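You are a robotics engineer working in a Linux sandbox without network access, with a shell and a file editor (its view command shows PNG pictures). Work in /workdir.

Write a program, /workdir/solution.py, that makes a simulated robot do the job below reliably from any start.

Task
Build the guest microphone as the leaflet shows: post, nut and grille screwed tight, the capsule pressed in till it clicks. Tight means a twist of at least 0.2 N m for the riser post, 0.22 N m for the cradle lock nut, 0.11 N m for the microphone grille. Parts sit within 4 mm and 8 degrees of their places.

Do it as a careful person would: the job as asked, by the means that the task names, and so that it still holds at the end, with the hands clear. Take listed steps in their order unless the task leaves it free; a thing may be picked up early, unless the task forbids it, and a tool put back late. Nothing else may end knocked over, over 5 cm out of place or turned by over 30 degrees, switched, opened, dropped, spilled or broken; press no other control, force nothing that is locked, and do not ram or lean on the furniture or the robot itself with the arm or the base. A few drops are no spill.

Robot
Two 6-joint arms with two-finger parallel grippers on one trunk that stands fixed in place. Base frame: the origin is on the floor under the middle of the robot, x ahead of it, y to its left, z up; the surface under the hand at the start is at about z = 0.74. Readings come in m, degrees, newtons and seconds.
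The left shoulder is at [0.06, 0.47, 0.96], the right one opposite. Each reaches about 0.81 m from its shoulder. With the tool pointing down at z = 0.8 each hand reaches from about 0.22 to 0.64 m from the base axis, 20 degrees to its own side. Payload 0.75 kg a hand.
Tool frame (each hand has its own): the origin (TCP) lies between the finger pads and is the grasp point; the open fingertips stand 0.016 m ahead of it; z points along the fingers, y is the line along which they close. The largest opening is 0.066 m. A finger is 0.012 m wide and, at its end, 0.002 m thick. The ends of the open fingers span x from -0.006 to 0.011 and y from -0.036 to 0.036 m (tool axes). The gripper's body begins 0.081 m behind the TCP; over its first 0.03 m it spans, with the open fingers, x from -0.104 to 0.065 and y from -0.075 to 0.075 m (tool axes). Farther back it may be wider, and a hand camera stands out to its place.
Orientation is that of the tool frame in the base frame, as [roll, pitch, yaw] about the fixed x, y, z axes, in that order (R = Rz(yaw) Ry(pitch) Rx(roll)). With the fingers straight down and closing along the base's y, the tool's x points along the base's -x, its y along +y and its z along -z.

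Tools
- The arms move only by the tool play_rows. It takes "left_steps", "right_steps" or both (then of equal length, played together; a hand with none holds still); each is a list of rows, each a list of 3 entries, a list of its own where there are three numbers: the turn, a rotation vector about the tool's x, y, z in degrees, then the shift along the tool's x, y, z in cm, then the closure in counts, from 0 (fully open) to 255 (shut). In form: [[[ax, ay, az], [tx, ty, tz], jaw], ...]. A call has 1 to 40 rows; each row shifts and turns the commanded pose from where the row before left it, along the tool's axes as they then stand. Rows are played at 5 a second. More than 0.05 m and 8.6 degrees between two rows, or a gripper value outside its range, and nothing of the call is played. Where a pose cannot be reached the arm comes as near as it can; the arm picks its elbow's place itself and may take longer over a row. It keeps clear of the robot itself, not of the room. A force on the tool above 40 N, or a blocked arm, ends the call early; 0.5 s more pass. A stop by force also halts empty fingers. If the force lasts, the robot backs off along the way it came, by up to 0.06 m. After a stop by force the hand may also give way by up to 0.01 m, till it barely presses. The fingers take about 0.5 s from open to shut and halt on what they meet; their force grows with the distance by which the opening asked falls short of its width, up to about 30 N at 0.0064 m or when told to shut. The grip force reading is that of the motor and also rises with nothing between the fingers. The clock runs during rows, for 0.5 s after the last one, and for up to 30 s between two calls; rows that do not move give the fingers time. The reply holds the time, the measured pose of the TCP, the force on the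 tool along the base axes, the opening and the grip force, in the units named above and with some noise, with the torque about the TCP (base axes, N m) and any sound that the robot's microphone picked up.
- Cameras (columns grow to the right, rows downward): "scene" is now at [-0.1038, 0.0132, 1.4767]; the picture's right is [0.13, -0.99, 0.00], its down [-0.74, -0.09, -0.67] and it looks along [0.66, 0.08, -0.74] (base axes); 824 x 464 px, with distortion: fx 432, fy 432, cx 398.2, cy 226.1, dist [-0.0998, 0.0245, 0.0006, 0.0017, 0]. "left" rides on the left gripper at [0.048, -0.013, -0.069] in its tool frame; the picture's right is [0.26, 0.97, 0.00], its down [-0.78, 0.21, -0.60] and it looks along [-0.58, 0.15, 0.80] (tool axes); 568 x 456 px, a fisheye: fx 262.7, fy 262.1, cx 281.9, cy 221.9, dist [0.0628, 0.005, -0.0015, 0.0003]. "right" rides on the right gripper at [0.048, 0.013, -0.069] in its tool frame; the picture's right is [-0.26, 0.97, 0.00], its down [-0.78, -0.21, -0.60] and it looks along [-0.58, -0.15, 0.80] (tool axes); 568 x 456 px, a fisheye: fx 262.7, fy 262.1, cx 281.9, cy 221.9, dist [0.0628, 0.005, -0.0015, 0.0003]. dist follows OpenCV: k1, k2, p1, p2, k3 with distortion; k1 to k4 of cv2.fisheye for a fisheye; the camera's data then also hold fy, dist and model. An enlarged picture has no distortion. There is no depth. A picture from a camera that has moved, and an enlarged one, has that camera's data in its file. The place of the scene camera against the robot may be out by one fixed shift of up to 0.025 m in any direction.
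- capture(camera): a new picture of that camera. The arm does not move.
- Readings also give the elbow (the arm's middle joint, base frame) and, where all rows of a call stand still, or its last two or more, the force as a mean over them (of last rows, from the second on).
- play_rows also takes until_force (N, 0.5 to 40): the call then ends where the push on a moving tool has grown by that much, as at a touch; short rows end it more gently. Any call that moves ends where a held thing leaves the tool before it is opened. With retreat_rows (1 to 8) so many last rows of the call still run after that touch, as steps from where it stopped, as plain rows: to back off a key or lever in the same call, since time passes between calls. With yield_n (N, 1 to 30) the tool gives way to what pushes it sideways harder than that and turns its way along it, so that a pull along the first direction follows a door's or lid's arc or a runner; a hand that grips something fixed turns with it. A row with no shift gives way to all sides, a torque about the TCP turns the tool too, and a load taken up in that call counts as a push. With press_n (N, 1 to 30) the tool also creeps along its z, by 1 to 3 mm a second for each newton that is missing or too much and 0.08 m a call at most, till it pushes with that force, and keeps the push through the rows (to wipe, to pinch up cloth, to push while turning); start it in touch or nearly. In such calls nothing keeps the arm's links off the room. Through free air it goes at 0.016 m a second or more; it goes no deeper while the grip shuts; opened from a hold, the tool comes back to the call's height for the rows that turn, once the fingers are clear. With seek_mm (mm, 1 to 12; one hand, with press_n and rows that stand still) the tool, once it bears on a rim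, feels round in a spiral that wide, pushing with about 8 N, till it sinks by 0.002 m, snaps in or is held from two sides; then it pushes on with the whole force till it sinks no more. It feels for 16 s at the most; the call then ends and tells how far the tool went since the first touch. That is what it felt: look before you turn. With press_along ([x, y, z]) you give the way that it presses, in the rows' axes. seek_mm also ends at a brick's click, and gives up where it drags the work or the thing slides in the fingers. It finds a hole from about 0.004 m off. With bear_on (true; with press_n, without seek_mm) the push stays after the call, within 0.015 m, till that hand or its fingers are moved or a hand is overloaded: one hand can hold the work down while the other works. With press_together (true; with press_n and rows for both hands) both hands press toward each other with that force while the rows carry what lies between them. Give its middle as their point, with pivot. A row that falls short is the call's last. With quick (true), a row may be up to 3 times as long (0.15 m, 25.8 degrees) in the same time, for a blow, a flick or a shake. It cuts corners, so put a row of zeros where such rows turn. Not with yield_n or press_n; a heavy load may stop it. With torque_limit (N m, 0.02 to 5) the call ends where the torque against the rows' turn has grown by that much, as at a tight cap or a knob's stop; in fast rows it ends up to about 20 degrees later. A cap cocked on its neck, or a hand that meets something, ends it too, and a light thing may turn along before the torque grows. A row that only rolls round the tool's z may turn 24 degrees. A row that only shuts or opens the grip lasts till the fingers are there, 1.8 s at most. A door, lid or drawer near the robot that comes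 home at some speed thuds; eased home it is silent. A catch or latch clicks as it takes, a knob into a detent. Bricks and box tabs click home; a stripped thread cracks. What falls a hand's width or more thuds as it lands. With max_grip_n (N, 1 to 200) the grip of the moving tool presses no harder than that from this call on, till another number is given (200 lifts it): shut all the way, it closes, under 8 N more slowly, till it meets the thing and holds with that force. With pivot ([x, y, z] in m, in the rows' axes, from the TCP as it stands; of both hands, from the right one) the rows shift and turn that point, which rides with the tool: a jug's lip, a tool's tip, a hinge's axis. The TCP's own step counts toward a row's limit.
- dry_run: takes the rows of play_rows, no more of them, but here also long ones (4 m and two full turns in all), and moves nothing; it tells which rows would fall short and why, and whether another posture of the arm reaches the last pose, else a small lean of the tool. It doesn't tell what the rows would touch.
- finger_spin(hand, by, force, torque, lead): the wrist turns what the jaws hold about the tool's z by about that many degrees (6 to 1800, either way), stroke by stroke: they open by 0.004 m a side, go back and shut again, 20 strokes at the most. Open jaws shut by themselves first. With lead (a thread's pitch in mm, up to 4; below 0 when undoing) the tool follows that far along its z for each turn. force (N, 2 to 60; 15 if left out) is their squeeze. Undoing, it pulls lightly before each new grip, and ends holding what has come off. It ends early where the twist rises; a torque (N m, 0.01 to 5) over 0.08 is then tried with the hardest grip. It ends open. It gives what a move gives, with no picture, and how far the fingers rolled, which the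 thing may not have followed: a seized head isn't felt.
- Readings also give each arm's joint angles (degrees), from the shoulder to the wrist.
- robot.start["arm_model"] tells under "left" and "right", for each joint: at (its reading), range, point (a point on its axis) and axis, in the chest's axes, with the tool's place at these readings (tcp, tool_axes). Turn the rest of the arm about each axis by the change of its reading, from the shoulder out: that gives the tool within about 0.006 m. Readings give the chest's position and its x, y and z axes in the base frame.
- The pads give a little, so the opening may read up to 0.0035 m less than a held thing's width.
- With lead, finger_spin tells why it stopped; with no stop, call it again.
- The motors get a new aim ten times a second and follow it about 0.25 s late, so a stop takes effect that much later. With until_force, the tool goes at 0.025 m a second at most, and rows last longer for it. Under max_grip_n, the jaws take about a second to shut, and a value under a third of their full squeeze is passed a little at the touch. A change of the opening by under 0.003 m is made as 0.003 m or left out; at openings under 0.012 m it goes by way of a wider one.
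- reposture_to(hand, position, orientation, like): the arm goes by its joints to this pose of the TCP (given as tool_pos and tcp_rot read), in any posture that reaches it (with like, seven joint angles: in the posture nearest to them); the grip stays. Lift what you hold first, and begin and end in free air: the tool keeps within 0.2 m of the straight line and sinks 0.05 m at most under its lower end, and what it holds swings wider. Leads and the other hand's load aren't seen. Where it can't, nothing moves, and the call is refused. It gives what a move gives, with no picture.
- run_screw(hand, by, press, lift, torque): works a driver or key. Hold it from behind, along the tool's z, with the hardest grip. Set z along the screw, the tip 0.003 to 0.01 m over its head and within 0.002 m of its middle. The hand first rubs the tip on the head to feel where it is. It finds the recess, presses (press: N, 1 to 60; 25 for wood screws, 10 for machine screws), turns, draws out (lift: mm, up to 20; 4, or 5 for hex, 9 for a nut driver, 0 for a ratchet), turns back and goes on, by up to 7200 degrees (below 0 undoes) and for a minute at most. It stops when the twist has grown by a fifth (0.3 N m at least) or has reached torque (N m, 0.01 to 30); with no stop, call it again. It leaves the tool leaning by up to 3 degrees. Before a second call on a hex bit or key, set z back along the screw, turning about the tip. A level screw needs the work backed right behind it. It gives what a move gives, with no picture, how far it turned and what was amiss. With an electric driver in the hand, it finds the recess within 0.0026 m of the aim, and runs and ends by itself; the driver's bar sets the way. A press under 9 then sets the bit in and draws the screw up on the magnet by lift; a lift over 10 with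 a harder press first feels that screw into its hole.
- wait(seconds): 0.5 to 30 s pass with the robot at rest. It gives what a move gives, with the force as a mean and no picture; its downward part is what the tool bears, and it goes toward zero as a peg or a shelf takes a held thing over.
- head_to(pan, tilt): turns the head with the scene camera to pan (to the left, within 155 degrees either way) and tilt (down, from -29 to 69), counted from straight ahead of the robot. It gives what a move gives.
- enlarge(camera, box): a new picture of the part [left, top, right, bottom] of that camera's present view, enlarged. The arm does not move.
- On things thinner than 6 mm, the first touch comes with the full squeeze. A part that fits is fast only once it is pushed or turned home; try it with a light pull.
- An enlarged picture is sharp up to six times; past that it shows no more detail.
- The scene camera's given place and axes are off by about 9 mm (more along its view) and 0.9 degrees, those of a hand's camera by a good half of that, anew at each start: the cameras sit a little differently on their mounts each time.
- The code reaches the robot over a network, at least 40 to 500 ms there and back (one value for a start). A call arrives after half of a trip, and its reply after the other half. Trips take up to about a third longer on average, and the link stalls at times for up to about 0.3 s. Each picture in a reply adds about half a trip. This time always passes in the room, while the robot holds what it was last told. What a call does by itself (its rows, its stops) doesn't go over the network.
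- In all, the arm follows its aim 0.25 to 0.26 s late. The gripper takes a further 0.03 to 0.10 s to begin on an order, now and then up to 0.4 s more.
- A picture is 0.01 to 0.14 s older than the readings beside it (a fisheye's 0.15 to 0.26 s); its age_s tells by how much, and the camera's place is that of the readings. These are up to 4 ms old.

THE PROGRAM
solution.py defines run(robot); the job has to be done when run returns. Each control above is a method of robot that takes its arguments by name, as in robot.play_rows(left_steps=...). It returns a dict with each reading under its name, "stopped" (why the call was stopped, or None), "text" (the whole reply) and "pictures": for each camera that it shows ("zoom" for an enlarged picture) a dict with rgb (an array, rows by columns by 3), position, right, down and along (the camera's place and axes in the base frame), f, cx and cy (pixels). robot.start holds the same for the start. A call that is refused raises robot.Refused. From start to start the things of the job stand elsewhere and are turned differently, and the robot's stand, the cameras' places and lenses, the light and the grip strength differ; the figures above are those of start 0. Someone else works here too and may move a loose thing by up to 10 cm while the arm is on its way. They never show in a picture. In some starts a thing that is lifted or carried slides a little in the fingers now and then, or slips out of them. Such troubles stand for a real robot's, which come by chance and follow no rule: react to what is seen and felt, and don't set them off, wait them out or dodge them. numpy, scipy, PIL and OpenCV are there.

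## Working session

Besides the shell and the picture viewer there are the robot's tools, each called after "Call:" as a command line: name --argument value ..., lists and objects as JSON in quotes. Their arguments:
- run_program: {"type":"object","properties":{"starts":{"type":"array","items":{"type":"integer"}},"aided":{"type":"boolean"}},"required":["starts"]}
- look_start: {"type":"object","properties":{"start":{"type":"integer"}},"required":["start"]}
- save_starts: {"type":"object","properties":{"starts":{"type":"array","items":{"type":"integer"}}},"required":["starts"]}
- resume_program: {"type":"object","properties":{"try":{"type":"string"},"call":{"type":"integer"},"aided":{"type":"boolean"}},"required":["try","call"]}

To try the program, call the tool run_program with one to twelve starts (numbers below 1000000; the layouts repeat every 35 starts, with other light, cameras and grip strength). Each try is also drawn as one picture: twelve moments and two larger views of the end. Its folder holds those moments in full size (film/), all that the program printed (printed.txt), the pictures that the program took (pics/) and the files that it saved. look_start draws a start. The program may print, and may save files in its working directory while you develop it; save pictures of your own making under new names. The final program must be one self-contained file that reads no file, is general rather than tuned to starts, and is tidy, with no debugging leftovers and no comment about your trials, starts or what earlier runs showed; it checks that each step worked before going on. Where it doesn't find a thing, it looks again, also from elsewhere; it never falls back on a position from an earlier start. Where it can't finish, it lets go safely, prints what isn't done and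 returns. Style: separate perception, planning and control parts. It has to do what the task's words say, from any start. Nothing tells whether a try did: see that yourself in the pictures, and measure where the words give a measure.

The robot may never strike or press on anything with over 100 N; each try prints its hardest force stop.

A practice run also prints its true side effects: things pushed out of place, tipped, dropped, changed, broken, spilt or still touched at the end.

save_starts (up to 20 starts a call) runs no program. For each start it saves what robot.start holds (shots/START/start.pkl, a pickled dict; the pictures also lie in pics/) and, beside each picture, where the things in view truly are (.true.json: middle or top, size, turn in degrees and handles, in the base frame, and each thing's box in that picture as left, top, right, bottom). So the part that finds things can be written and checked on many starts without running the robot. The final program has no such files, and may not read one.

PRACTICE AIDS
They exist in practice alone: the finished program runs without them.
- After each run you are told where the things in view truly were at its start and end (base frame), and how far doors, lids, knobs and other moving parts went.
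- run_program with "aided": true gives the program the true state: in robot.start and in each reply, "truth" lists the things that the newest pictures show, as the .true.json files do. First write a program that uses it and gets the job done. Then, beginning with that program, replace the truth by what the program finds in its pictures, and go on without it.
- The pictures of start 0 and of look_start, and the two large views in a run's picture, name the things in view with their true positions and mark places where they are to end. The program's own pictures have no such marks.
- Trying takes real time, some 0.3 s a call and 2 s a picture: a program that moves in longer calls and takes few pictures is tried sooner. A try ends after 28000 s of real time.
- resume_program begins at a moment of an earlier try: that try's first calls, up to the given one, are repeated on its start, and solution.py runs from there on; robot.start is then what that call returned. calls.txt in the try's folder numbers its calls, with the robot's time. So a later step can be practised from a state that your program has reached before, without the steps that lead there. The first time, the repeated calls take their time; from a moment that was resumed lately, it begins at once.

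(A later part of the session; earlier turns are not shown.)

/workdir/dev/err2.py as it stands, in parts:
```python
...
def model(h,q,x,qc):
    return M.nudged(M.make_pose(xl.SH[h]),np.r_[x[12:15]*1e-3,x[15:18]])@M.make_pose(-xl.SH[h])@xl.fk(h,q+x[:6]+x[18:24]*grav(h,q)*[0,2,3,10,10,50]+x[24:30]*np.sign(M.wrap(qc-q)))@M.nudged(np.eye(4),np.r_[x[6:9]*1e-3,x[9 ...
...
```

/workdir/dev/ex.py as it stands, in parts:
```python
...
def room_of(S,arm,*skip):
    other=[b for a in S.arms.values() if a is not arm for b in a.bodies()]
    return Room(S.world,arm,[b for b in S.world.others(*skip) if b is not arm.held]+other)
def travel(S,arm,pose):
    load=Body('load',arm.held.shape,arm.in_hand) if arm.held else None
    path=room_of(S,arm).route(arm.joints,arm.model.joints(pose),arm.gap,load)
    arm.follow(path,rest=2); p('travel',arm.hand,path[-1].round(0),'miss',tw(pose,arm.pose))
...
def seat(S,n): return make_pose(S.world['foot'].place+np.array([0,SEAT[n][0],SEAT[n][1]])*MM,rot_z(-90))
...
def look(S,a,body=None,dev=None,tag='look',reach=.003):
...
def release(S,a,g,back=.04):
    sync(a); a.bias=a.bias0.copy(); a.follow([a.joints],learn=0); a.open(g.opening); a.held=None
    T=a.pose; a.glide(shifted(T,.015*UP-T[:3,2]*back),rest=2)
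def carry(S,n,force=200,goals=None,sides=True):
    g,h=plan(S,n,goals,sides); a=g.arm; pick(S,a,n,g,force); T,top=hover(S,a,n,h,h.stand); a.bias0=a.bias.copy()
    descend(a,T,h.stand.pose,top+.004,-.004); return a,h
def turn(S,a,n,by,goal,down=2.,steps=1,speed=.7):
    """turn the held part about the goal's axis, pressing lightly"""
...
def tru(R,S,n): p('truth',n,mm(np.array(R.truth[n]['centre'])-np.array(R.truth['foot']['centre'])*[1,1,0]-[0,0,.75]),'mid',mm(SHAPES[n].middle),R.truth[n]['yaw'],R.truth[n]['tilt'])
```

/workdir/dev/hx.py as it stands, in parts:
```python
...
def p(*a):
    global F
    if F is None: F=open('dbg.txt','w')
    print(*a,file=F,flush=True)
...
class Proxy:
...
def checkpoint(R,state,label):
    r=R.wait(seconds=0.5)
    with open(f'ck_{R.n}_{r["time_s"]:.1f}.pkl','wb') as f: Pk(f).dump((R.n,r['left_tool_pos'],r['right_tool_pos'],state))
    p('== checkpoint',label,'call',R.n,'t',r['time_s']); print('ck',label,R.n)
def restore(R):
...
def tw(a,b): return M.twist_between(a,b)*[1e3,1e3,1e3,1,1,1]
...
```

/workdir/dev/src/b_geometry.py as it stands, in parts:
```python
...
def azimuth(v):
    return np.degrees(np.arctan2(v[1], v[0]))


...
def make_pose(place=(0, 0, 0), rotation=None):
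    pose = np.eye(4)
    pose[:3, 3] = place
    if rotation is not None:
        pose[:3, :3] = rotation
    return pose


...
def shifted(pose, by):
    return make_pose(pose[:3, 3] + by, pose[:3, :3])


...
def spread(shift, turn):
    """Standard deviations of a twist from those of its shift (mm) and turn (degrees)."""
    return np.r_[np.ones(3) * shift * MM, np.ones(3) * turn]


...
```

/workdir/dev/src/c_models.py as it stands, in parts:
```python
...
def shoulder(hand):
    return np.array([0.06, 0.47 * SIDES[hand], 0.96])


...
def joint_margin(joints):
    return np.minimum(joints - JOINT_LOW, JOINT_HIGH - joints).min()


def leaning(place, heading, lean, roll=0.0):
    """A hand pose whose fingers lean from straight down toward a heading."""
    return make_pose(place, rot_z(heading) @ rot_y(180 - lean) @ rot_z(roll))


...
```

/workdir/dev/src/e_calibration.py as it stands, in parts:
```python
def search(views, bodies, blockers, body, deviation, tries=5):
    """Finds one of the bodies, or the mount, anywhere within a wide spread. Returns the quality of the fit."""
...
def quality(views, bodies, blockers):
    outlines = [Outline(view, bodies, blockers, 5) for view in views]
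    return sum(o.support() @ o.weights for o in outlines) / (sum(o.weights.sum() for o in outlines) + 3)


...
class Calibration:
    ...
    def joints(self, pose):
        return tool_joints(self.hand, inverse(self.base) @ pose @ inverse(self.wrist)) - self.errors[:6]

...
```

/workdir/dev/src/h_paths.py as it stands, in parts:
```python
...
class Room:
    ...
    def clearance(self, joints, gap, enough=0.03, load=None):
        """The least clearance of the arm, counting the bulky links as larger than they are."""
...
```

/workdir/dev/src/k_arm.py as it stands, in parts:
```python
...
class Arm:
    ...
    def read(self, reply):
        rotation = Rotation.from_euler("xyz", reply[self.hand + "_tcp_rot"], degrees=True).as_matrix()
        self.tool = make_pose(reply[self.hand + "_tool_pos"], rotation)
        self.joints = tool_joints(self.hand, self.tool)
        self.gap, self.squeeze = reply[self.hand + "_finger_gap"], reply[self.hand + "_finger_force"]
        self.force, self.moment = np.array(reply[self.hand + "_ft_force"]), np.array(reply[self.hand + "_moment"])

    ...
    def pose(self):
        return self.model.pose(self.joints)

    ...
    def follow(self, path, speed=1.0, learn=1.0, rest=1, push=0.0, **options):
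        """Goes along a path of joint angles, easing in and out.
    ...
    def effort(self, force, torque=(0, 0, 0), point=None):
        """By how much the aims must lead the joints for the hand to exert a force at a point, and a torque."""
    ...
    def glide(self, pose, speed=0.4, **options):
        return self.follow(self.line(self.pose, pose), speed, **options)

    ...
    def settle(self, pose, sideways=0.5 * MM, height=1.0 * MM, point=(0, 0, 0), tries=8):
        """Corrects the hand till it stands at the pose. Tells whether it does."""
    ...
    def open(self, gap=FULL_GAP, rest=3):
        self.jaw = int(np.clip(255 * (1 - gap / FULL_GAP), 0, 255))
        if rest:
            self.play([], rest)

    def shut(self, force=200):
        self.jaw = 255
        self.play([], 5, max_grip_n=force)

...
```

```bash
cd /workdir; cat dev/hx.py dev/ex.py dev/dv.py; cat solution.py; cat runs/009_start1/solution.py; cat runs/014_start1/dbg.txt
```

```text
"""dev harness: logging proxy, checkpoints, truth stub"""
import sys,os,glob,pickle,time,io,numpy as np,cv2,traceback
os.environ['OPENBLAS_NUM_THREADS']='1'
import dv
from dv import M,SHORT,draw,grid
sys.modules['M']=M
np.set_printoptions(precision=2,suppress=True,linewidth=220)
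F=None
def p(*a):
    global F
    if F is None: F=open('dbg.txt','w')
    print(*a,file=F,flush=True)
def extra(r): return [l for l in r['text'].split('\n') if l and not l.startswith(('time_s','left_','right_','chest','head pan','left joints','right joints','truth'))]
class Proxy:
    def __init__(s,robot): s.robot=robot; s.start=robot.start; s.Refused=robot.Refused; s.n=0; s.last=robot.start; s.truth={}; s.note(robot.start); s.log=[]
    def note(s,r):
        for t in r.get('truth') or []:
            if t['name'] in SHORT: s.truth[SHORT[t['name']]]=t
        if 'time_s' in r: s.last=r
    def __getattr__(s,n):
        def f(**k):
            r=getattr(s.robot,n)(**k); s.n+=1; s.note(r); s.r=r
            if n not in('capture','enlarge') and extra(r): p('   #',s.n,n,extra(r))
            return r
        return f
class Pk(pickle.Pickler):
    def persistent_id(s,o):
        if isinstance(o,Proxy): return ('robot',)
        if isinstance(o,M.Shape):
            for n,v in M.SHAPES.items():
                if v is o: return ('shape',n)
        if isinstance(o,M.Grip):
            for n,v in M.GRIPS.items():
                if o in v: return ('grip',n,v.index(o))
def checkpoint(R,state,label):
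    r=R.wait(seconds=0.5)
    with open(f'ck_{R.n}_{r["time_s"]:.1f}.pkl','wb') as f: Pk(f).dump((R.n,r['left_tool_pos'],r['right_tool_pos'],state))
    p('== checkpoint',label,'call',R.n,'t',r['time_s']); print('ck',label,R.n)
def restore(R):
    t=R.start['time_s']
    if t<1: return None
    class U(pickle.Unpickler):
        def persistent_load(s,i): return R if i[0]=='robot' else M.SHAPES[i[1]] if i[0]=='shape' else M.GRIPS[i[1]][min(i[2],len(M.GRIPS[i[1]])-1)]
    c=[]
    for f in glob.glob('/workdir/runs/*/ck_*.pkl'):
        if abs(float(f[:-4].split('_')[-1])-t)<30:
            n,l,r,state=U(open(f,'rb')).load(); d=np.linalg.norm(np.r_[l,r]-np.r_[R.start['left_tool_pos'],R.start['right_tool_pos']])
            c.append((d*1e3+abs(float(f[:-4].split('_')[-1])-t),f,n,state))
    d,f,R.n,state=min(c,key=lambda c:c[0]); p('restored',f,d); return state
K=[0]
def shot(name,views,bodies,blockers=(),scale=1):
    K[0]+=1; cv2.imwrite(f'o{K[0]:03d}_{name}.jpg',grid([draw(v,bodies,blockers,scale) for v in views],3),[1,88])
def mm(v): return np.round(np.asarray(v)*1e3,1)
def tw(a,b): return M.twist_between(a,b)*[1e3,1e3,1e3,1,1,1]
def truth_parts(R,S):
    """dev stub for the survey"""
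    W=S.world; T=R.truth; off=(W['board'].place-np.array(R.board))*[1,1,0]
    for n,t in T.items():
        if n in M.FIXTURES: continue
        Rz=M.rot_z(t['yaw']); W.put(n,M.make_pose(np.array(t['centre'])+off-Rz@M.SHAPES[n].middle,Rz))
    for b in W.loose():
        t=T[b.name]; c=np.array(t['centre'])+off; v=S.from_head(c,.07); res=[]
        for yaw in range(0,360,20) if t['tilt']>0 else [t['yaw']]:
            Rr=M.rot_z(yaw)@M.rot_y(t['tilt']); b.pose=M.make_pose(c-Rr@b.shape.middle,Rr)
            M.fit([v],[b],W.others(b.name,'board'),{b:M.spread([2,2,.2],[10,10,10] if t['tilt'] else [.1,.1,2])},.004); res.append((M.quality([v],[b],W.others(b.name,'board')),b.pose))
        q,b.pose=max(res,key=lambda r:r[0]); p(b.name,round(q,2),mm(b.middle-c))
from hx import *
globals().update({k:v for k,v in M.__dict__.items() if not k.startswith('__')})
def room_of(S,arm,*skip):
    other=[b for a in S.arms.values() if a is not arm for b in a.bodies()]
    return Room(S.world,arm,[b for b in S.world.others(*skip) if b is not arm.held]+other)
def travel(S,arm,pose):
    load=Body('load',arm.held.shape,arm.in_hand) if arm.held else None
    path=room_of(S,arm).route(arm.joints,arm.model.joints(pose),arm.gap,load)
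    arm.follow(path,rest=2); p('travel',arm.hand,path[-1].round(0),'miss',tw(pose,arm.pose))
SEAT=dict(washer=(0,23.5,44),post=(0,32.5,44),cradle=(0,88.5,113.5),nut=(0,99.5,113.5),bush=(-56,90.5,106.5),barrel=(-56,61.5,115.5),flag=(-56,123.5,179.5),ring=(-56,155.5,179.5),capsule=(-56,170.7,179.5),grille=(-56,169.8,199.7),windscreen=(-56,174,217))
def seat(S,n): return make_pose(S.world['foot'].place+np.array([0,SEAT[n][0],SEAT[n][1]])*MM,rot_z(-90))
def rise(n): return (SEAT[n][2]-SEAT[n][1])*MM+.012
def sync(a):
    if a.held: a.held.pose=a.pose@a.in_hand
def look(S,a,body=None,dev=None,tag='look',reach=.003):
    sync(a); v=S.from_hand(a); e=v.mount.pose; q=S.locate(a,v); p('locate',round(q,2),tw(e,v.mount.pose))
    if body is not None:
        if body is a.held: v.mount.pose=a.pose@a.model.camera; sync(a)
        b0=body.pose; blk=a.bodies()[:2]+S.world.others('board',body.name)
        fit([v],[body],blk,{body:dev if dev is not None else spread(2,3)},reach); q=quality([v],[body],blk)
        p('  ',body.name,round(q,2),mm(body.place-b0[:3,3]),'tilt',round(angle_between(body.axis,b0[:3,2]),1))
        if body is a.held: a.in_hand=inverse(a.pose)@body.pose
    shot(tag,[v],list(S.world.bodies.values())+a.bodies()[:2],[],1.5); return v
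def plan(S,n,goals=None,sides=True):
    t=time.time(); W=S.world; rooms={h:room_of(S,a,n) for h,a in S.arms.items()}
    start=Stand({h:room_of(S,a) for h,a in S.arms.items()},n,W[n].pose)
    goals=[Stand(rooms,n,P,rise(n),c,True) for P,c in goals or [(seat(S,n),0)]]
    g,h=plan_move(start,goals,side_stands(W,rooms,n) if sides else [])
    T=h.stand.pose@h.pose
    p('plan',n,g.arm.hand,round(time.time()-t,1),'final',h.stand.final,mm(h.stand.pose[:3,3]),h.stand.pose[:3,2],'cost',round(g.cost,1),round(h.cost,1),'lean',round(angle_between(g.pose[:3,2],-UP)),'cam',round(T[2,0],1),'at',mm(apply(g.pose,GRIP_POINT)),g.arm.model.joints(T).round(0))
    return g,h
def pick(S,a,n,g,force=200):
    b=S.world[n]; a.open(g.opening,0); a.gap=g.opening
    travel(S,a,shifted(b.pose@g.pose,HOVER*UP)); look(S,a,b,spread([2,2,.2],[.1,.1,3] if b.axis[2]>.99 else 2),'pre'+n)
    T=b.pose@g.pose; a.glide(shifted(T,.012*UP),learn=.8); a.glide(shifted(T,.004*UP),learn=.6); ok=a.settle(shifted(T,.0003*UP),1*MM,1*MM,GRIP_POINT); p('at',ok,tw(T,a.pose))
    a.shut(force); p('gap',a.gap,a.squeeze,tw(T,a.pose)); a.held=b; a.in_hand=inverse(a.pose)@b.pose
    a.glide(shifted(T,HOVER*UP),rest=2); look(S,a,b,None,'held'+n); p('gap',a.gap,'in hand',tw(inverse(g.pose),a.in_hand))
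def hand_for(a,goal,g):
    """hand pose that puts the held part's axis on the goal's, near the planned hand pose"""
    T=goal@g.pose; P=T@a.in_hand
    if a.held.name in('cradle','flag'): return goal@g.pose@(inverse(g.pose)@make_pose((0,0,0),rot_z(np.round(azimuth((g.pose@a.in_hand)[:3,0])/90)*90)))@inverse(a.in_hand)
    T=turned(T,rot_between(P[:3,2],goal[:3,2]),P[:3,3]); return shifted(T,goal[:3,3]-P[:3,3])
def state(a,goal,tag=''):
    sync(a); P=a.pose@a.in_hand
    p(tag,'part',mm(P[:3,3]-goal[:3,3]),'tilt',round(angle_between(P[:3,2],goal[:3,2]),1),'lag',a.aim-a.joints,'F',a.force,'M',a.moment,a.gap)
def hover(S,a,n,g,st):
    top=rise(n)-.012 if st.final else 0; goal=st.pose
    travel(S,a,shifted(hand_for(a,goal,g),(top+.02)*UP)); a.glide(shifted(hand_for(a,goal,g),(top+.009)*UP),learn=.7,rest=2)
    look(S,a,a.held,spread(1.5,2),'hover'+n); T=hand_for(a,goal,g)
    ok=a.settle(shifted(T,(top+.004)*UP),.6*MM,1.5*MM,a.in_hand[:3,3]); state(a,goal,f'hover {ok}'); return T,top
def descend(a,T,goal,z0,z1,step=.003,limit=5):
    z=z0
    for i in range(40):
        z=max(z-step,z1); a.glide(shifted(T,z*UP),learn=.5); state(a,goal,f'to {z*1e3:.1f}')
        d=(a.pose@a.in_hand)[2,3]-goal[2,3]-z
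        if a.force[2]>limit or z<=z1 and d<.0005: break
def release(S,a,g,back=.04):
    sync(a); a.bias=a.bias0.copy(); a.follow([a.joints],learn=0); a.open(g.opening); a.held=None
    T=a.pose; a.glide(shifted(T,.015*UP-T[:3,2]*back),rest=2)
def carry(S,n,force=200,goals=None,sides=True):
    g,h=plan(S,n,goals,sides); a=g.arm; pick(S,a,n,g,force); T,top=hover(S,a,n,h,h.stand); a.bias0=a.bias.copy()
    descend(a,T,h.stand.pose,top+.004,-.004); return a,h
def turn(S,a,n,by,goal,down=2.,steps=1,speed=.7):
    """turn the held part about the goal's axis, pressing lightly"""
    for k in range(steps):
        P=a.pose@a.in_hand; T=shifted(a.pose,(goal[:3,3]-P[:3,3])*[1,1,0]); T=turned(T,rot_between(P[:3,2],UP),P[:3,3])
        m=max(1,int(abs(by)/steps/4)); path=[a.model.joints(turned(T,rot_z(by/steps*(i+1)/m),goal[:3,3])) for i in range(m)]
        if min(joint_margin(q) for q in path)<0: p('limit'); return False
        a.bias=a.bias0.copy(); a.follow(path,speed,learn=0,push=a.effort(-down*UP,point=P[:3,3]),rest=2)
        state(a,goal,f'turn yaw {azimuth((a.pose@a.in_hand)[:3,0]):.1f}')
    return True
def tru(R,S,n): p('truth',n,mm(np.array(R.truth[n]['centre'])-np.array(R.truth['foot']['centre'])*[1,1,0]-[0,0,.75]),'mid',mm(SHAPES[n].middle),R.truth[n]['yaw'],R.truth[n]['tilt'])
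import types,glob,os,pickle,numpy as np,cv2
D=os.path.dirname(os.path.abspath(__file__))
def source(): return ''.join(open(f).read() for f in sorted(glob.glob(D+'/src/*.py')))
def load():
    m=types.ModuleType('M')
    for f in sorted(glob.glob(D+'/src/*.py')): exec(compile(open(f).read(),f,'exec'),m.__dict__)
    return m
M=load()
SHORT={'red damping washer':'washer','grey shock cradle':'cradle','red cradle bush':'bush','microphone barrel':'barrel','teal station flag':'flag','yellow marker ring':'ring','foam windscreen':'windscreen','riser post':'post','cradle lock nut':'nut','microphone capsule':'capsule','microphone grille':'grille','beige parts board':'board','cast microphone foot':'foot'}
def draw(view,bodies,blockers=(),scale=1,spacing=5):
    im=cv2.resize(view.rgb[:,:,::-1].copy(),None,fx=scale,fy=scale,interpolation=cv2.INTER_CUBIC)
    o=M.Outline(view,list(bodies),list(blockers),spacing); s=o.support()
    for p,q in zip(o.pixels,s):
        cv2.circle(im,tuple(int(round(v)) for v in ((p+.5)*scale-.5)*8),8,(0,int(255*q),int(255*(1-q))) if q>.3 else (255,0,255),-1,cv2.LINE_AA,3)
    return im
def grid(l,n,name=None,f=1):
    h=max(i.shape[0] for i in l); w=max(i.shape[1] for i in l)
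    l=[np.pad(i,((0,h-i.shape[0]),(0,w-i.shape[1]),(0,0))) for i in l]
    l=l+[l[0]*0]*(-len(l)%n); g=np.vstack([np.hstack(l[i:i+n]) for i in range(0,len(l),n)])
    if f!=1: g=cv2.resize(g,None,fx=f,fy=f,interpolation=cv2.INTER_AREA)
    if name: cv2.imwrite(D+'/v/'+name+'.png',g)
    return g
def truth0(s):
    import json; T={}
    for c in ['left','right','scene']:
        for t in json.load(open(f'{D}/../shots/{s}/pics/000_{c}.true.json'))['things']:
            if t['name'] in SHORT: T[SHORT[t['name']]]=t
    return T
import sys; sys.path.insert(0,'/workdir/dev')
from ex import *
def run(robot):
    R=Proxy(robot); S=restore(R); W=S.world
    R.truth['foot']=dict(centre=[.505,-.015,0])
    n='washer'; a,h=carry(S,n,12); release(S,a,h); look(S,a,W[n],tag='after'); tru(R,S,n); p(mm(W[n].place-h.stand.pose[:3,3]))
    W.built.append(n); checkpoint(R,S,n)
    n='post'
    for i in range(3):
        a,h=carry(S,n)
        if h.stand.final: break
        release(S,a,h); look(S,a,W[n],tag='after'); checkpoint(R,S,'staged')
    look(S,a,W[n],tag='on'); tru(R,S,n); S.h=h.pose,h.opening; checkpoint(R,S,'post on')
    turn(S,a,n,-30,h.stand.pose,steps=3); look(S,a,W[n],tag='on'); tru(R,S,n)
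import sys; sys.path.insert(0,'/workdir/dev')
from hx import *
globals().update({k:v for k,v in M.__dict__.items() if not k.startswith('__')})
def travel(S,arm,pose):
    other=[b for a in S.arms.values() if a is not arm for b in a.bodies()]
    room=Room(S.world,arm,[b for b in S.world.bodies.values() if b is not arm.held]+other)
    t=time.time(); path=room.route(arm.joints,arm.model.joints(pose),arm.gap); t=time.time()-t
    arm.follow(path,rest=2); p('travel',arm.hand,path[-1].round(0),'plan',round(t,2),'miss',tw(pose,arm.pose),'bias',arm.bias)
def run(robot):
    R=Proxy(robot); R.board=R.truth['board']['centre']
    arms={h:Arm(R,h) for h in SIDES}; S=Sight(R,arms)
    for h,a in arms.items(): a.follow([a.model.joints(leaning([.30,.42*SIDES[h],1.07],0,0))])
    R.head_to(pan=0,tilt=50); R.wait(seconds=.5)
    p('board',S.find_board()); W=S.world
    vs=[S.from_head(W['board'].place+[0,y,0],.16) for y in (-.22,.2)]
    fit(vs+[S.overview],W.firm(),[],{S.head:spread(10,1)},.003)
    truth_parts(R,S)
    B=W['board'].place
    for h,a in arms.items():
        s=SIDES[h]
        for i,(pos,da,lean,roll) in enumerate((([.40,.20,.95],0,0,0),([.47,.10,.94],0,30,0),([.38,.26,.94],0,0,70),([.45,.08,.95],-30,40,0),([.50,.18,.95],30,35,0),([.42,.16,.95],0,10,-60))):
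            pos=np.array(pos)*[1,s,1]
            travel(S,a,leaning(pos,azimuth(pos-shoulder(h))+da*s,lean,roll))
            if i==0: p('camera',S.find_camera(a),mm(a.model.camera[:3,3]))
            v=S.from_hand(a); e=v.mount.pose; t=time.time(); q=S.locate(a,v); p('locate',round(q,2),tw(e,v.mount.pose),'res',tw(a.pose@a.model.camera,v.mount.pose),round(time.time()-t,1))
            shot('cal',[v],list(W.bodies.values()),S.riders(a,v.mount))
        p(a.model.errors*np.r_[[1]*6,1e3,1e3,1e3,1,1,1,1e3,1e3,1e3,1,1,1])
        for pos,lean in (([.5,.02,.93],45),([.40,.25,.93],10)):
            pos=np.array(pos)*[1,s,1]; T=leaning(pos,azimuth(pos-shoulder(h)),lean); travel(S,a,shifted(T,[0,0,.035]))
            for d in ([0,0,0],[.002,-.001,0],[0,.0005,-.003],[0,0,-.006],[0,0,.004]):
                out=[]
                for k in range(5 if d[2]>=0 else 2):
                    a.glide(shifted(T,d),learn=.8); out.append(mm(a.pose[:3,3]-T[:3,3]-d))
                p('fine',d,*out)
        travel(S,a,leaning([.30,.42*s,1.07],0,0))
    checkpoint(R,S,'calibrated')
restored /workdir/runs/009_start1/ck_129_165.2.pkl 0.36055512754637464
plan washer left 1.5 final True [493.3 -12.3 773.5] [0. 0. 1.] cost 1.3 1.5 lean 35 cam 0.6 at [ 0.  0. 11.] [-50.  53.  64.  20.  33. 141.]
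travel left [-25.  34.  99. -51.  46. -76.] miss [-1.08  7.61 -6.17  0.9   0.78  0.52]
locate 0.75 [ 1.1   0.61 -0.53 -0.27  0.15  0.1 ]
   washer 0.82 [-0.  -0.2  0. ] tilt 0.0
at True [ 0.75  0.51  0.76 -0.14  0.    0.25]
gap 0.03 9.8 [ 1.93 -0.1  -0.14 -0.15 -0.23  0.02]
locate 0.79 [-0.04 -0.52 -0.18  0.02  0.1  -0.08]
   washer 0.85 [ 1.8 -0.6  0.3] tilt 1.0
gap 0.03 in hand [ 0.6   0.18 -0.1  -0.67  0.7  -0.45]
travel left [-51.  49.  62.  18.  39. 145.] miss [-4.94  1.89 -5.32  0.85  0.9  -0.47]
locate 0.77 [ 0.62 -0.48  0.05  0.16  0.05  0.08]
   washer 0.82 [ 0.2  0.  -0.2] tilt 0.4
hover False part [-0.1  0.  23.9] tilt 0.3 lag [-0.2  -1.96 -0.01 -0.2  -0.19 -0.19] F [ 2.6 -3.3 -1.8] M [0.02 0.   0.04] 0.03
to 21.5 part [ 0.7  1.  22.9] tilt 0.4 lag [-0.31 -0.45 -0.46 -1.1  -0.03  0.44] F [-1.2  2.1  0.6] M [-0.05 -0.02  0.03] 0.03
to 18.5 part [-0.4  0.4 18.7] tilt 0.2 lag [-0.28 -0.48 -0.76 -0.96 -0.22  0.12] F [-2.7  2.9  1.5] M [0.09 0.03 0.01] 0.03
to 15.5 part [-0.5 -0.  14.8] tilt 0.3 lag [-0.25 -0.65 -0.47 -0.59 -0.49 -0.52] F [-2.4  3.2  1.1] M [ 0.08  0.03 -0.01] 0.0305
to 12.5 part [ 0.4  0.6 11.1] tilt 0.2 lag [-0.23 -0.78 -0.12 -0.96 -0.45  0.14] F [-1.1  2.1  1.1] M [0.03 0.12 0.03] 0.0307
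to 9.5 part [0.5 0.6 9.4] tilt 0.1 lag [-0.24 -0.75 -0.04 -1.03 -0.61  0.28] F [-1.5  1.9  0.8] M [0.07 0.04 0.05] 0.0307
to 6.5 part [ 0.3 -1.1  8. ] tilt 0.2 lag [-0.27 -0.72  0.18 -0.63 -0.63 -0.08] F [-0.5  1.1  2.1] M [0.1  0.   0.04] 0.0307
to 3.5 part [ 0.6 -0.9  6.7] tilt 0.4 lag [-0.33 -0.42  0.01 -0.41 -0.44 -0.35] F [-0.5  0.2  2.8] M [0.08 0.08 0.03] 0.0307
to 0.5 part [ 0.9 -0.1  1.7] tilt 0.4 lag [-0.35 -0.41 -0.31 -1.09 -0.05  0.28] F [ 0.6 -0.4  1.5] M [0.1  0.05 0.01] 0.0307
to -2.5 part [ 0.9 -0.1  0.3] tilt 0.4 lag [-0.35 -0.16 -0.73 -1.47  0.1   0.5 ] F [-2.8  3.2  4.3] M [0.02 0.03 0.01] 0.0307
to -4.0 part [ 1.1 -0.3  0.3] tilt 0.3 lag [-0.35  0.01 -0.47 -1.34 -0.23  0.65] F [-6.1  7.6  7.3] M [-0.07 -0.15 -0.04] 0.0307
locate 0.77 [-0.01 -0.12  0.06 -0.02  0.02 -0.01]
   washer 0.87 [0.  0.  0.3] tilt 0.6
truth washer [ 1.  0. 28.] mid [0.  0.  4.5] -7.0 0
[ 1.1 -0.3  0.7]
== checkpoint washer call 164 t 218.8
plan post left 2.3 final False [335.1  99.5 761. ] [0.33 0.95 0.  ] cost 2.1 1.7 lean 95 cam 0.1 at [0. 0. 9.] [-54.  37.  93.   8.  49.  46.]
travel left [ -21.   54.   51.   -8.   74. -100.] miss [ 1.04 -3.11 10.36 -0.83 -0.61 -0.67]
locate 0.73 [-0.27  0.32 -0.37  0.06 -0.06 -0.08]
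   post 0.56 [ 1.7  0.3 -0. ] tilt 1.2
at True [-0.14 -0.23 -0.56  0.04  0.14  0.02]
gap 0.0199 33.0 [-0.16 -0.33 -0.26 -0.07  0.07 -0.28]
locate 0.79 [-0.12 -0.07  0.14 -0.03 -0.03 -0.14]
   post 0.73 [-0.3  0.1 -0.1] tilt 0.3
gap 0.0199 in hand [-0.43  0.32 -0.16  0.09  0.2  -0.38]
travel left [-54.  34.  93.   7.  51.  47.] miss [-0.45 -0.27  7.44 -0.81 -0.73  0.11]
locate 0.69 [ 0.3   0.04  0.26  0.16  0.02 -0.03]
   post 0.75 [ 0.1 -0.  -0.1] tilt 0.5
hover True part [ 0.5 -0.1  3.9] tilt 0.1 lag [-0.3  -1.47  0.04 -1.22 -0.32  0.65] F [ 0.9 -1.1 -1.2] M [-0.1  -0.07 -0.01] 0.0199
to 1.0 part [ 0.1 -0.5  2.6] tilt 0.2 lag [-0.27 -0.41 -0.13 -1.2  -0.24  0.75] F [ 1.9  0.1 -1.2] M [0.01 0.03 0.01] 0.0199
to -2.0 part [-0.5 -0.4 -0. ] tilt 0.1 lag [-0.19 -0.27 -0.37 -1.07 -0.47  0.68] F [-3.4  4.5  4.4] M [0.06 0.01 0.04] 0.0199
to -4.0 part [-0.4 -0.5 -0.1] tilt 0.1 lag [-0.08  0.08 -0.44 -0.92 -0.81  0.57] F [-4.   5.7  9.5] M [0.17 0.03 0.06] 0.0199
locate 0.66 [-0.17 -0.22 -0.04  0.04 -0.04  0.01]
   post 0.28 [ 0.2  0.4 -0.4] tilt 1.1
== checkpoint staged call 189 t 262.9
plan post left 0.9 final True [493.3 -12.3 782.5] [0. 0. 1.] cost 1.2 0.6 lean 75 cam -1.0 at [ 0.  0. 38.] [ -39.   51.   87. -139.   41.  150.]
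travel left [ -40.   32.   96.  -21.   55. -101.] miss [ 4.49 -2.02  6.74 -1.01 -0.79 -0.21]
locate 0.65 [-0.3  -0.15 -0.09  0.01  0.06  0.06]
   post 0.32 [-0.6  0.8  0. ] tilt 1.1
at True [-0.21  0.41  0.    0.07  0.19  0.13]
gap 0.0211 33.0 [-0.4   0.61  0.2   0.27  0.13 -0.17]
   # 198 play_rows ['stopped in row 6 (left hand): the held thing left the tool; the commanded pose is now the measured one']
```

```bash
cd /workdir/runs/014_start1; python -c "
import cv2,numpy as np
l=[cv2.imread(f) for f in ['o007_hoverpost.jpg','o008_after.jpg','o009_prepost.jpg']]
l=[i[:,:852] for i in l]
g=np.hstack(l); print(g.shape); cv2.imwrite('/workdir/dev/v/a.png',cv2.resize(g,None,fx=.75,fy=.75,interpolation=cv2.INTER_AREA))"; tail -12 calls.txt; cat printed.txt | tail -20
```

```text
(684, 2556, 3)
187 261.6 s play_rows
188 261.7 s capture
189 262.9 s wait
190 270.0 s play_rows
191 270.1 s capture
192 271.7 s play_rows
193 272.9 s play_rows
194 274.1 s play_rows
195 275.2 s play_rows
196 276.4 s play_rows
197 278.2 s play_rows
198 279.8 s play_rows
  File "<frozen runpy>", line 88, in _run_code
  File "solution.py", line 10, in run
    a,h=carry(S,n)
        ~~~~~^^^^^
  File "/workdir/dev/ex.py", line 61, in carry
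    g,h=plan(S,n,goals,sides); a=g.arm; pick(S,a,n,g,force); T,top=hover(S,a,n,h,h.stand); a.bias0=a.bias.copy()
                                        ~~~~^^^^^^^^^^^^^^^
  File "/workdir/dev/ex.py", line 37, in pick
    a.glide(shifted(T,HOVER*UP),rest=2); look(S,a,b,None,'held'+n); p('gap',a.gap,'in hand',tw(inverse(g.pose),a.in_hand))
    ~~~~~~~^^^^^^^^^^^^^^^^^^^^^^^^^^^^
  File "/workdir/dev/src/k_arm.py", line 103, in glide
    return self.follow(self.line(self.pose, pose), speed, **options)
           ~~~~~~~~~~~^^^^^^^^^^^^^^^^^^^^^^^^^^^^^^^^^^^^^^^^^^^^^^
  File "/workdir/dev/src/k_arm.py", line 83, in follow
    reply = self.play(aims, rest, **options)
  File "/workdir/dev/src/k_arm.py", line 57, in play
    raise Trouble(f"the {self.hand} arm was stopped: {reply['stopped'] or 'out of reach'}")
M.Trouble: the left arm was stopped: stopped in row 6 (left hand): the held thing left the tool; the commanded pose is now the measured one
```

View /workdir/dev/v/a.png

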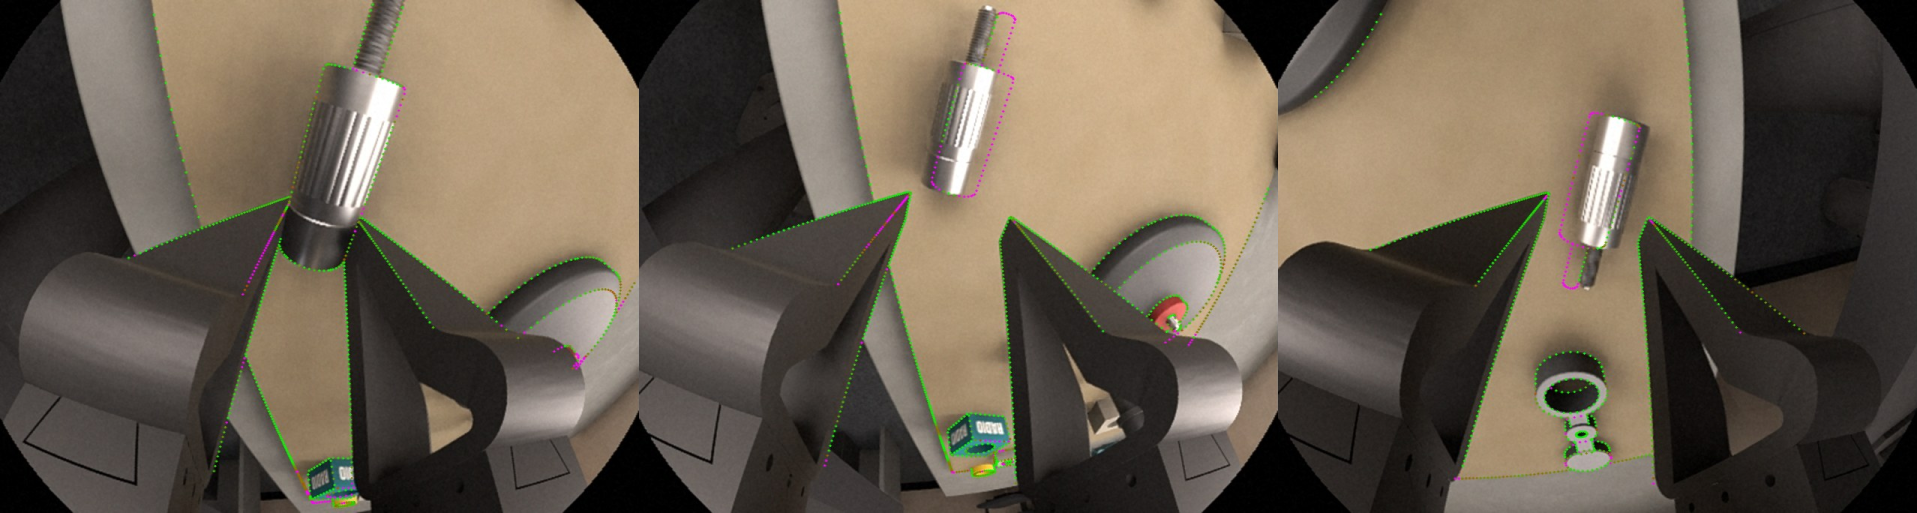

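View /workdir/runs/014_start1/film.png

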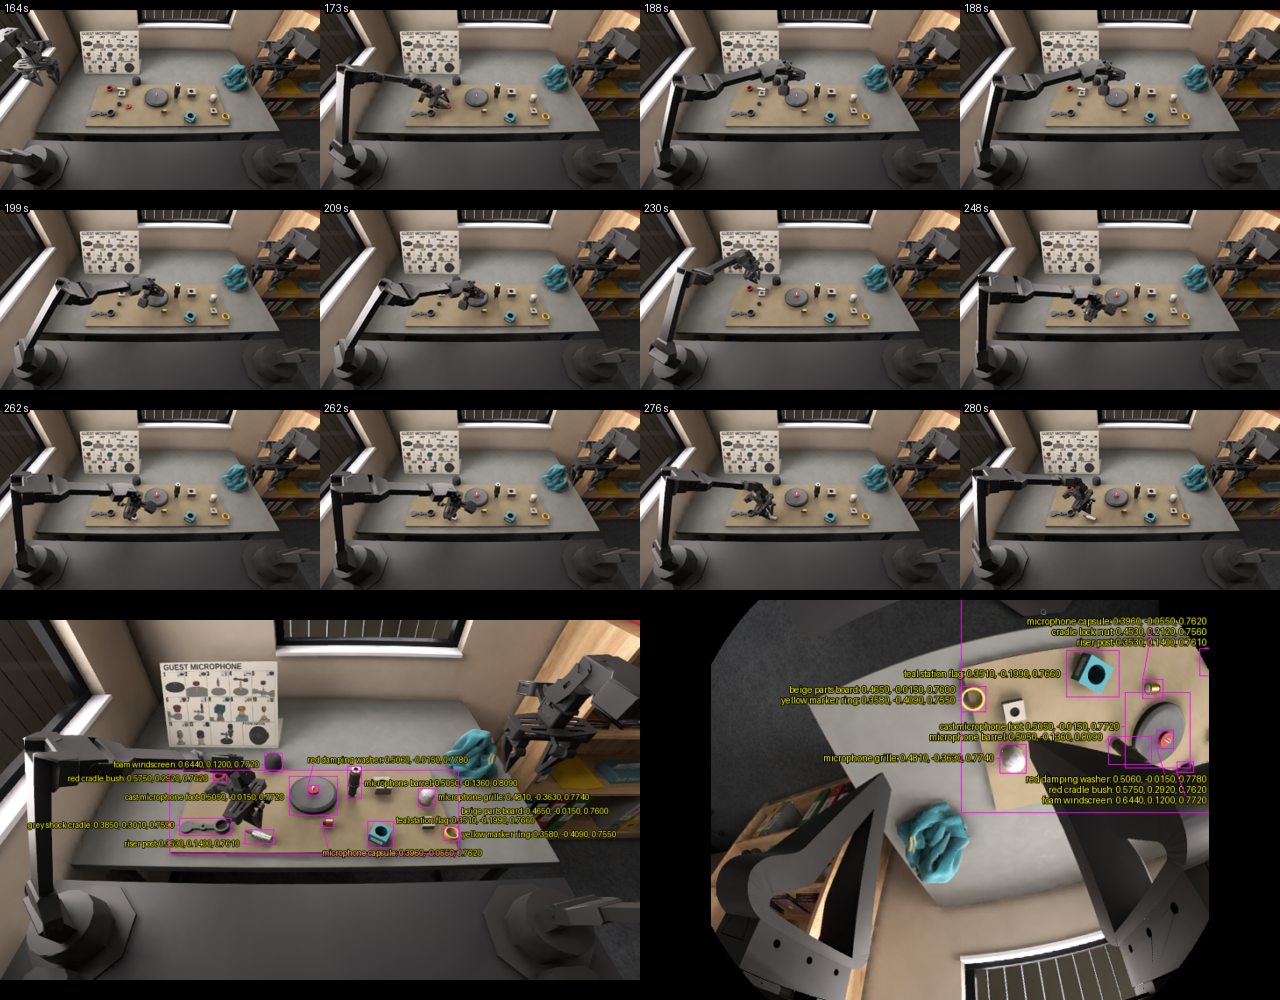

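```bash
cd /workdir/runs/014_start1; ls film; cat calls.txt | head -5; ls /workdir/pics /workdir/start0 /workdir/shots/1 /workdir/shots/1/pics; cat /workdir/shots/1/pics/000_scene.true.json | head -c 3500
```

```text
00_164s.png
01_173s.png
02_188s.png
03_188s.png
04_199s.png
05_209s.png
06_230s.png
07_248s.png
08_262s.png
09_262s.png
10_276s.png
11_280s.png
1 2.4 s play_rows
2 5.0 s play_rows
3 6.2 s head_to
4 7.2 s wait
5 7.3 s capture
/workdir/pics:

/workdir/shots/1:
pics
start.pkl

/workdir/shots/1/pics:
000_left.json
000_left.png
000_left.true.json
000_right.json
000_right.png
000_right.true.json
000_scene.json
000_scene.png
000_scene.true.json

/workdir/start0:
pics
{"time_s": 0.0, "things": [{"name": "red damping washer", "centre": [0.437, 0.155, 0.754], "size": [0.034, 0.034, 0.009], "yaw": -72.0, "tilt": 0, "foot_top_z": [0.75, 0.759], "box": [361, 259, 376, 273]}, {"name": "grey shock cradle", "centre": [0.385, 0.301, 0.759], "size": [0.149, 0.045, 0.018], "yaw": -90.0, "tilt": 0, "foot_top_z": [0.75, 0.768], "box": [271, 266, 334, 290]}, {"name": "red cradle bush", "centre": [0.575, 0.292, 0.762], "size": [0.043, 0.043, 0.025], "yaw": -12.0, "tilt": 0, "foot_top_z": [0.75, 0.775], "box": [318, 208, 334, 224]}, {"name": "microphone barrel", "centre": [0.505, -0.136, 0.809], "size": [0.037, 0.037, 0.118], "yaw": -90.0, "tilt": 0, "foot_top_z": [0.75, 0.868], "box": [488, 220, 507, 261]}, {"name": "teal station flag", "centre": [0.351, -0.199, 0.766], "size": [0.05, 0.05, 0.032], "yaw": 57.0, "tilt": 0, "foot_top_z": [0.75, 0.782], "box": [509, 295, 545, 331]}, {"name": "yellow marker ring", "centre": [0.358, -0.409, 0.755], "size": [0.04, 0.04, 0.011], "yaw": -116.0, "tilt": 0, "foot_top_z": [0.75, 0.761], "box": [612, 312, 635, 332]}, {"name": "foam windscreen",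 "centre": [0.644, 0.12, 0.772], "size": [0.058, 0.058, 0.052], "yaw": -108.0, "tilt": 14, "foot_top_z": [0.738, 0.806], "box": [384, 192, 407, 216]}, {"name": "riser post", "centre": [0.573, 0.202, 0.761], "size": [0.022, 0.022, 0.081], "yaw": -12.0, "tilt": 90, "foot_top_z": [0.747, 0.775], "box": [345, 213, 376, 226]}, {"name": "cradle lock nut", "centre": [0.453, 0.212, 0.756], "size": [0.026, 0.026, 0.013], "yaw": -151.0, "tilt": 0, "foot_top_z": [0.75, 0.763], "box": [341, 252, 352, 263]}, {"name": "microphone capsule", "centre": [0.396, -0.055, 0.762], "size": [0.023, 0.023, 0.029], "yaw": -3.0, "tilt": 90, "foot_top_z": [0.748, 0.775], "box": [452, 283, 467, 295]}, {"name": "microphone grille", "centre": [0.481, -0.363, 0.774], "size": [0.042, 0.042, 0.047], "yaw": -2.0, "tilt": 0, "foot_top_z": [0.75, 0.797], "box": [581, 258, 605, 282]}, {"name": "beige parts board", "centre": [0.465, -0.015, 0.76], "size": [0.8, 0.32, 0.04], "yaw": -90.0, "tilt": 0, "foot_top_z": [0.74, 0.78], "box": [256, 205, 633, 350]}, {"name": "cast microphone foot", "centre": [0.505, -0.015, 0.772], "size": [0.15, 0.15, 0.044], "yaw": -90.0, "tilt": 0, "foot_top_z": [0.75, 0.794], "box": [412, 226, 475, 277]}]}
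```

```bash
cd /workdir; python - <<'E'
import re
s=open('dev/ex.py').read()
s=s.replace("""q=quality([v],[body],blk)
""","""q=quality([v],[body],blk)
        if q<.55:
            b1=body.pose; body.pose=b0; q2=search([v],[body],blk,body,spread([6,6,.5 if body is not a.held else 4],[3,3,6]))
            if q2>q: q=q2
            else: body.pose=b1
""")
s+='''
def stroke_range(S,a,n,goal,h,lean,gap,step=5):
    """headings at which the hand can hold the part on its axis"""
    room=room_of(S,a,n); ok=[]
    c=azimuth(goal[:3,3]-shoulder(a.hand))
    for roll in (0,180):
        l=[]
        for d in range(-120,121,step):
            T=leaning(goal[:3,3]+h*UP,c+d,lean,roll)@make_pose(-GRIP_POINT); q=a.model.joints(T)
            l.append((d,joint_margin(q)>2 and room.clearance(q,gap,.01)>.003,q))
        best=[];cur=[]
        for d,o,q in l:
            if o and (not cur or abs(q-cur[-1][1]).max()<30): cur.append((d,q))
            else: cur=[(d,q)] if o else []
            if len(cur)>len(best): best=list(cur)
        ok.append((best[0][0],best[-1][0]) if best else None)
    return ok
'''
open('dev/ex.py','w').write(s)
E
cat > solution.py <<'E'
import sys; sys.path.insert(0,'/workdir/dev')
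from ex import *
def run(robot):
    R=Proxy(robot); S=restore(R); W=S.world
    R.truth['foot']=dict(centre=[.505,-.015,0])
    n='post'
    for a in S.arms.values():
        for lean in range(10,90,10): p(a.hand,lean,stroke_range(S,a,n,seat(S,n),.04,lean,.033))
    a,h=carry(S,n)
    look(S,a,W[n],tag='on'); tru(R,S,n); S.h=h.pose,h.opening; checkpoint(R,S,'post on')
    turn(S,a,n,-30,h.stand.pose,steps=3); look(S,a,W[n],tag='on'); tru(R,S,n)
E
```

```text
(no output)
```

Call:
resume_program --try "014_start1" --call 189 --aided true

```text
start 1: the program ran to its end; ended at 299 s after 22 calls; force stops 0; side effects: gm post is still touched; picture: runs/015_start1/film.png
truly, at the start (base frame, m): red damping washer middle [0.437, 0.155, 0.754], turned -72.0 degrees; grey shock cradle middle [0.385, 0.301, 0.759], turned -90.0 degrees; red cradle bush middle [0.575, 0.292, 0.762], turned -12.0 degrees; microphone barrel middle [0.505, -0.136, 0.809], turned -90.0 degrees; teal station flag middle [0.351, -0.199, 0.766], turned 57.0 degrees; yellow marker ring middle [0.358, -0.409, 0.755], turned -116.0 degrees; foam windscreen middle [0.644, 0.12, 0.772], turned -108.0 degrees; riser post middle [0.573, 0.202, 0.761], turned -12.0 degrees; cradle lock nut middle [0.453, 0.212, 0.756], turned -151.0 degrees; microphone capsule middle [0.396, -0.055, 0.762], turned -3.0 degrees; microphone grille middle [0.481, -0.363, 0.774], turned -2.0 degrees; beige parts board middle [0.465, -0.015, 0.76], turned -90.0 degrees; cast microphone foot middle [0.505, -0.015, 0.772], turned -90.0 degrees
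truly, at the end (base frame, m): red damping washer middle [0.505, -0.015, 0.778], turned -7.0 degrees; grey shock cradle middle [0.385, 0.301, 0.759], turned -90.0 degrees; red cradle bush middle [0.575, 0.292, 0.762], turned -12.0 degrees; microphone barrel middle [0.505, -0.136, 0.809], turned -90.0 degrees; teal station flag middle [0.351, -0.199, 0.766], turned 57.0 degrees; yellow marker ring middle [0.358, -0.409, 0.755], turned -116.0 degrees; foam windscreen middle [0.644, 0.12, 0.772], turned -108.0 degrees; riser post middle [0.505, -0.015, 0.828], turned 24.0 degrees; cradle lock nut middle [0.453, 0.212, 0.756], turned -151.0 degrees; microphone capsule middle [0.396, -0.055, 0.762], turned -3.0 degrees; microphone grille middle [0.481, -0.363, 0.774], turned -2.0 degrees; cast microphone foot middle [0.505, -0.015, 0.772], turned -90.0 degrees; beige parts board middle [0.465, -0.015, 0.76], turned -90.0 degrees
ck post on 207
```

```bash
cd /workdir; d=$(ls -d runs/* | tail -1); echo $d; cat $d/dbg.txt
```

```text
runs/015_start1
restored /workdir/runs/014_start1/ck_189_262.9.pkl 0.19999999999997797
left 10 [None, None]
left 20 [(-25, 25), (-30, -15)]
left 30 [(-45, 50), (10, 50)]
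left 40 [(-55, 55), (-55, -10)]
left 50 [(-55, -15), (-55, -15)]
left 60 [(-55, -10), (-55, -10)]
left 70 [(-50, -10), (10, 55)]
left 80 [(-45, -15), None]
right 10 [None, (-20, -15)]
right 20 [(-55, 55), (-55, -15)]
right 30 [(-65, 40), (10, 65)]
right 40 [(-45, 30), (-45, -10)]
right 50 [(-25, -20), (-25, -20)]
right 60 [(-20, -15), (-20, -15)]
right 70 [(-35, -15), (-35, -15)]
right 80 [(-50, -20), None]
plan post left 0.9 final True [493.3 -12.3 782.5] [0. 0. 1.] cost 1.2 0.6 lean 75 cam -1.0 at [ 0.  0. 38.] [ -39.   51.   87. -139.   41.  150.]
travel left [ -40.   32.   96.  -21.   55. -101.] miss [ 4.61 -2.13  6.03 -0.79 -0.76 -0.03]
locate 0.65 [-0.25 -0.19 -0.19  0.04  0.08  0.02]
   post 0.69 [-5.   1.8  0. ] tilt 2.3
at True [ 0.6  -0.22  0.25 -0.2  -0.17 -0.09]
gap 0.0211 33.3 [ 0.31 -0.02 -0.16 -0.07 -0.01  0.16]
locate 0.79 [-0.2   0.    0.17 -0.02  0.    0.06]
   post 0.8 [ 0.6 -0.1  0.7] tilt 0.2
gap 0.0211 in hand [ 0.2  -0.09 -0.83 -0.02  0.04 -0.07]
travel left [ -39.   47.   88. -136.   39.  146.] miss [ 0.36  1.95  2.71  0.42 -0.73  0.34]
locate 0.6 [ 0.31  0.09  0.35  0.03 -0.02 -0.05]
   post 0.83 [-0.2  0.5 -0.2] tilt 0.4
hover True part [ 0.1 -0.2 15.8] tilt 0.3 lag [-0.27 -0.41 -0.79 -0.9   1.07 -0.04] F [-2.6  2.5  0.4] M [0.07 0.03 0.11] 0.0211
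to 12.5 part [ 0.4 -0.1 11.3] tilt 0.4 lag [-0.4  -0.6  -0.25 -1.51  1.22  0.17] F [-3.1  2.8 -0.8] M [0.07 0.01 0.01] 0.0211
to 9.5 part [ 0.6 -1.  12.6] tilt 0.3 lag [-0.47 -0.35 -0.15 -1.41  0.99  0.11] F [-0.7  0.5  0. ] M [0.09 0.   0.04] 0.0211
to 6.5 part [ 1.2 -1.4 11.8] tilt 0.8 lag [-0.41 -0.15 -0.25 -0.53  0.59 -0.37] F [-1.4  1.5  3. ] M [0.13 0.08 0.02] 0.0211
to 3.5 part [ 2.3 -2.5 11.5] tilt 1.1 lag [-0.37  0.07 -0.34 -0.27  0.13 -0.34] F [-3.1  3.2  5.4] M [-0.05  0.02 -0.05] 0.0211
locate 0.6 [ 0.21 -0.09  0.03 -0.06  0.05 -0.04]
   post 0.82 [-0.8  1.4  0.1] tilt 2.1
truth post [ 2. -2. 85.] mid [ 0.   0.  40.5] 53.0 0
== checkpoint post on call 207 t 294.1
turn yaw -88.2 part [-0.4  0.9  5.8] tilt 0.9 lag [-0.29 -0.63 -0.26 -0.83  0.88  0.23] F [ 1.2 -2.5 -1.6] M [-0.07  0.08  0.12] 0.0211
turn yaw -98.5 part [-0.2  0.3  5.6] tilt 0.6 lag [-0.26 -0.1  -0.39 -0.47  0.68  0.41] F [-3.5  3.3  4.4] M [-0.06  0.16  0.12] 0.0211
turn yaw -108.8 part [-0.4  0.8  5.5] tilt 1.0 lag [-0.2   0.11 -0.57 -0.32  0.83  0.42] F [-0.2 -1.   3.1] M [-0.11  0.01  0.15] 0.0211
locate 0.64 [ 0.63  0.46  0.33  0.14 -0.   -0.03]
   post 0.68 [-0.1  0.4  0.1] tilt 0.9
truth post [ 0.  0. 78.] mid [ 0.   0.  40.5] 24.0 0
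```

```bash
cd /workdir; cat >> dev/ex.py <<'E'
def orbit(goal,h,heading,lean): return leaning(goal[:3,3]+h*UP,heading,lean)@make_pose(-GRIP_POINT)
def axial(a,goal): return (a.moment+np.cross(a.pose[:3,3]-goal[:3,3],a.force))[2]
def tyaw(R,n): t=R.truth[n]; return t['yaw'],t['tilt'],round(t['centre'][2]*1e3-750)
def stroke(R,S,a,n,goal,h,lean,h0,h1,force,width,parts=1,down=0.,log=True):
    c=azimuth(goal[:3,3]-shoulder(a.hand)); cur=azimuth(a.pose[:3,2])-c
    def path(x,y): return [a.model.joints(orbit(goal,h,c+d,lean)) for d in np.linspace(x,y,int(abs(x-y)/5)+2)[1:]]
    a.follow(path(cur,h0),1.,learn=.7); T=orbit(goal,h,c+h0,lean); ok=a.settle(T,1*MM,1.5*MM,GRIP_POINT,3)
    m0=axial(a,goal); a.shut(force); out=[f'{m0:.2f} gap {a.gap*1e3:.1f} {a.squeeze} {tyaw(R,n)}']
    for i in range(parts):
        a.follow(path(h0+(h1-h0)*i/parts,h0+(h1-h0)*(i+1)/parts),.8,learn=0,push=a.effort(-down*UP),rest=2)
        T=orbit(goal,h,c+h0+(h1-h0)*(i+1)/parts,lean); e=tw(T,a.pose)
        out.append(f'| {axial(a,goal):.2f} Mt {a.moment@a.pose[:3,2]:.2f} F{a.force} e{e[:3].round(1)} {e[5]:.1f} {tyaw(R,n)}')
    a.open(width+.01); p('stroke',*out,'->',tyaw(R,n),f'{axial(a,goal):.2f}',R.last['time_s'])
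E
cat > solution.py <<'E'
import sys; sys.path.insert(0,'/workdir/dev')
from ex import *
def run(robot):
    R=Proxy(robot); S=restore(R); W=S.world
    R.truth['foot']=dict(centre=[.505,-.015,0])
    n='post'; a=S.arms['left']; goal=seat(S,n); t0=time.time()
    turn(S,a,n,-30,goal,steps=3); look(S,a,W[n],tag='on'); tru(R,S,n)
    class g: opening=.034
    release(S,a,g); look(S,a,W[n],tag='rel'); tru(R,S,n)
    c=azimuth(goal[:3,3]-shoulder(a.hand)); h=.04
    T=orbit(goal,h,c+45,35); travel(S,a,shifted(T,-.04*T[:3,2])); look(S,a,W[n],tag='pre'); a.glide(T)
    checkpoint(R,S,'screw')
    for i in range(8):
        stroke(R,S,a,n,goal,h,35,45,-45,12,.022,2)
    look(S,a,W[n],tag='end'); p(time.time()-t0);checkpoint(R,S,'screw8')
E
```

```text
(no output)
```

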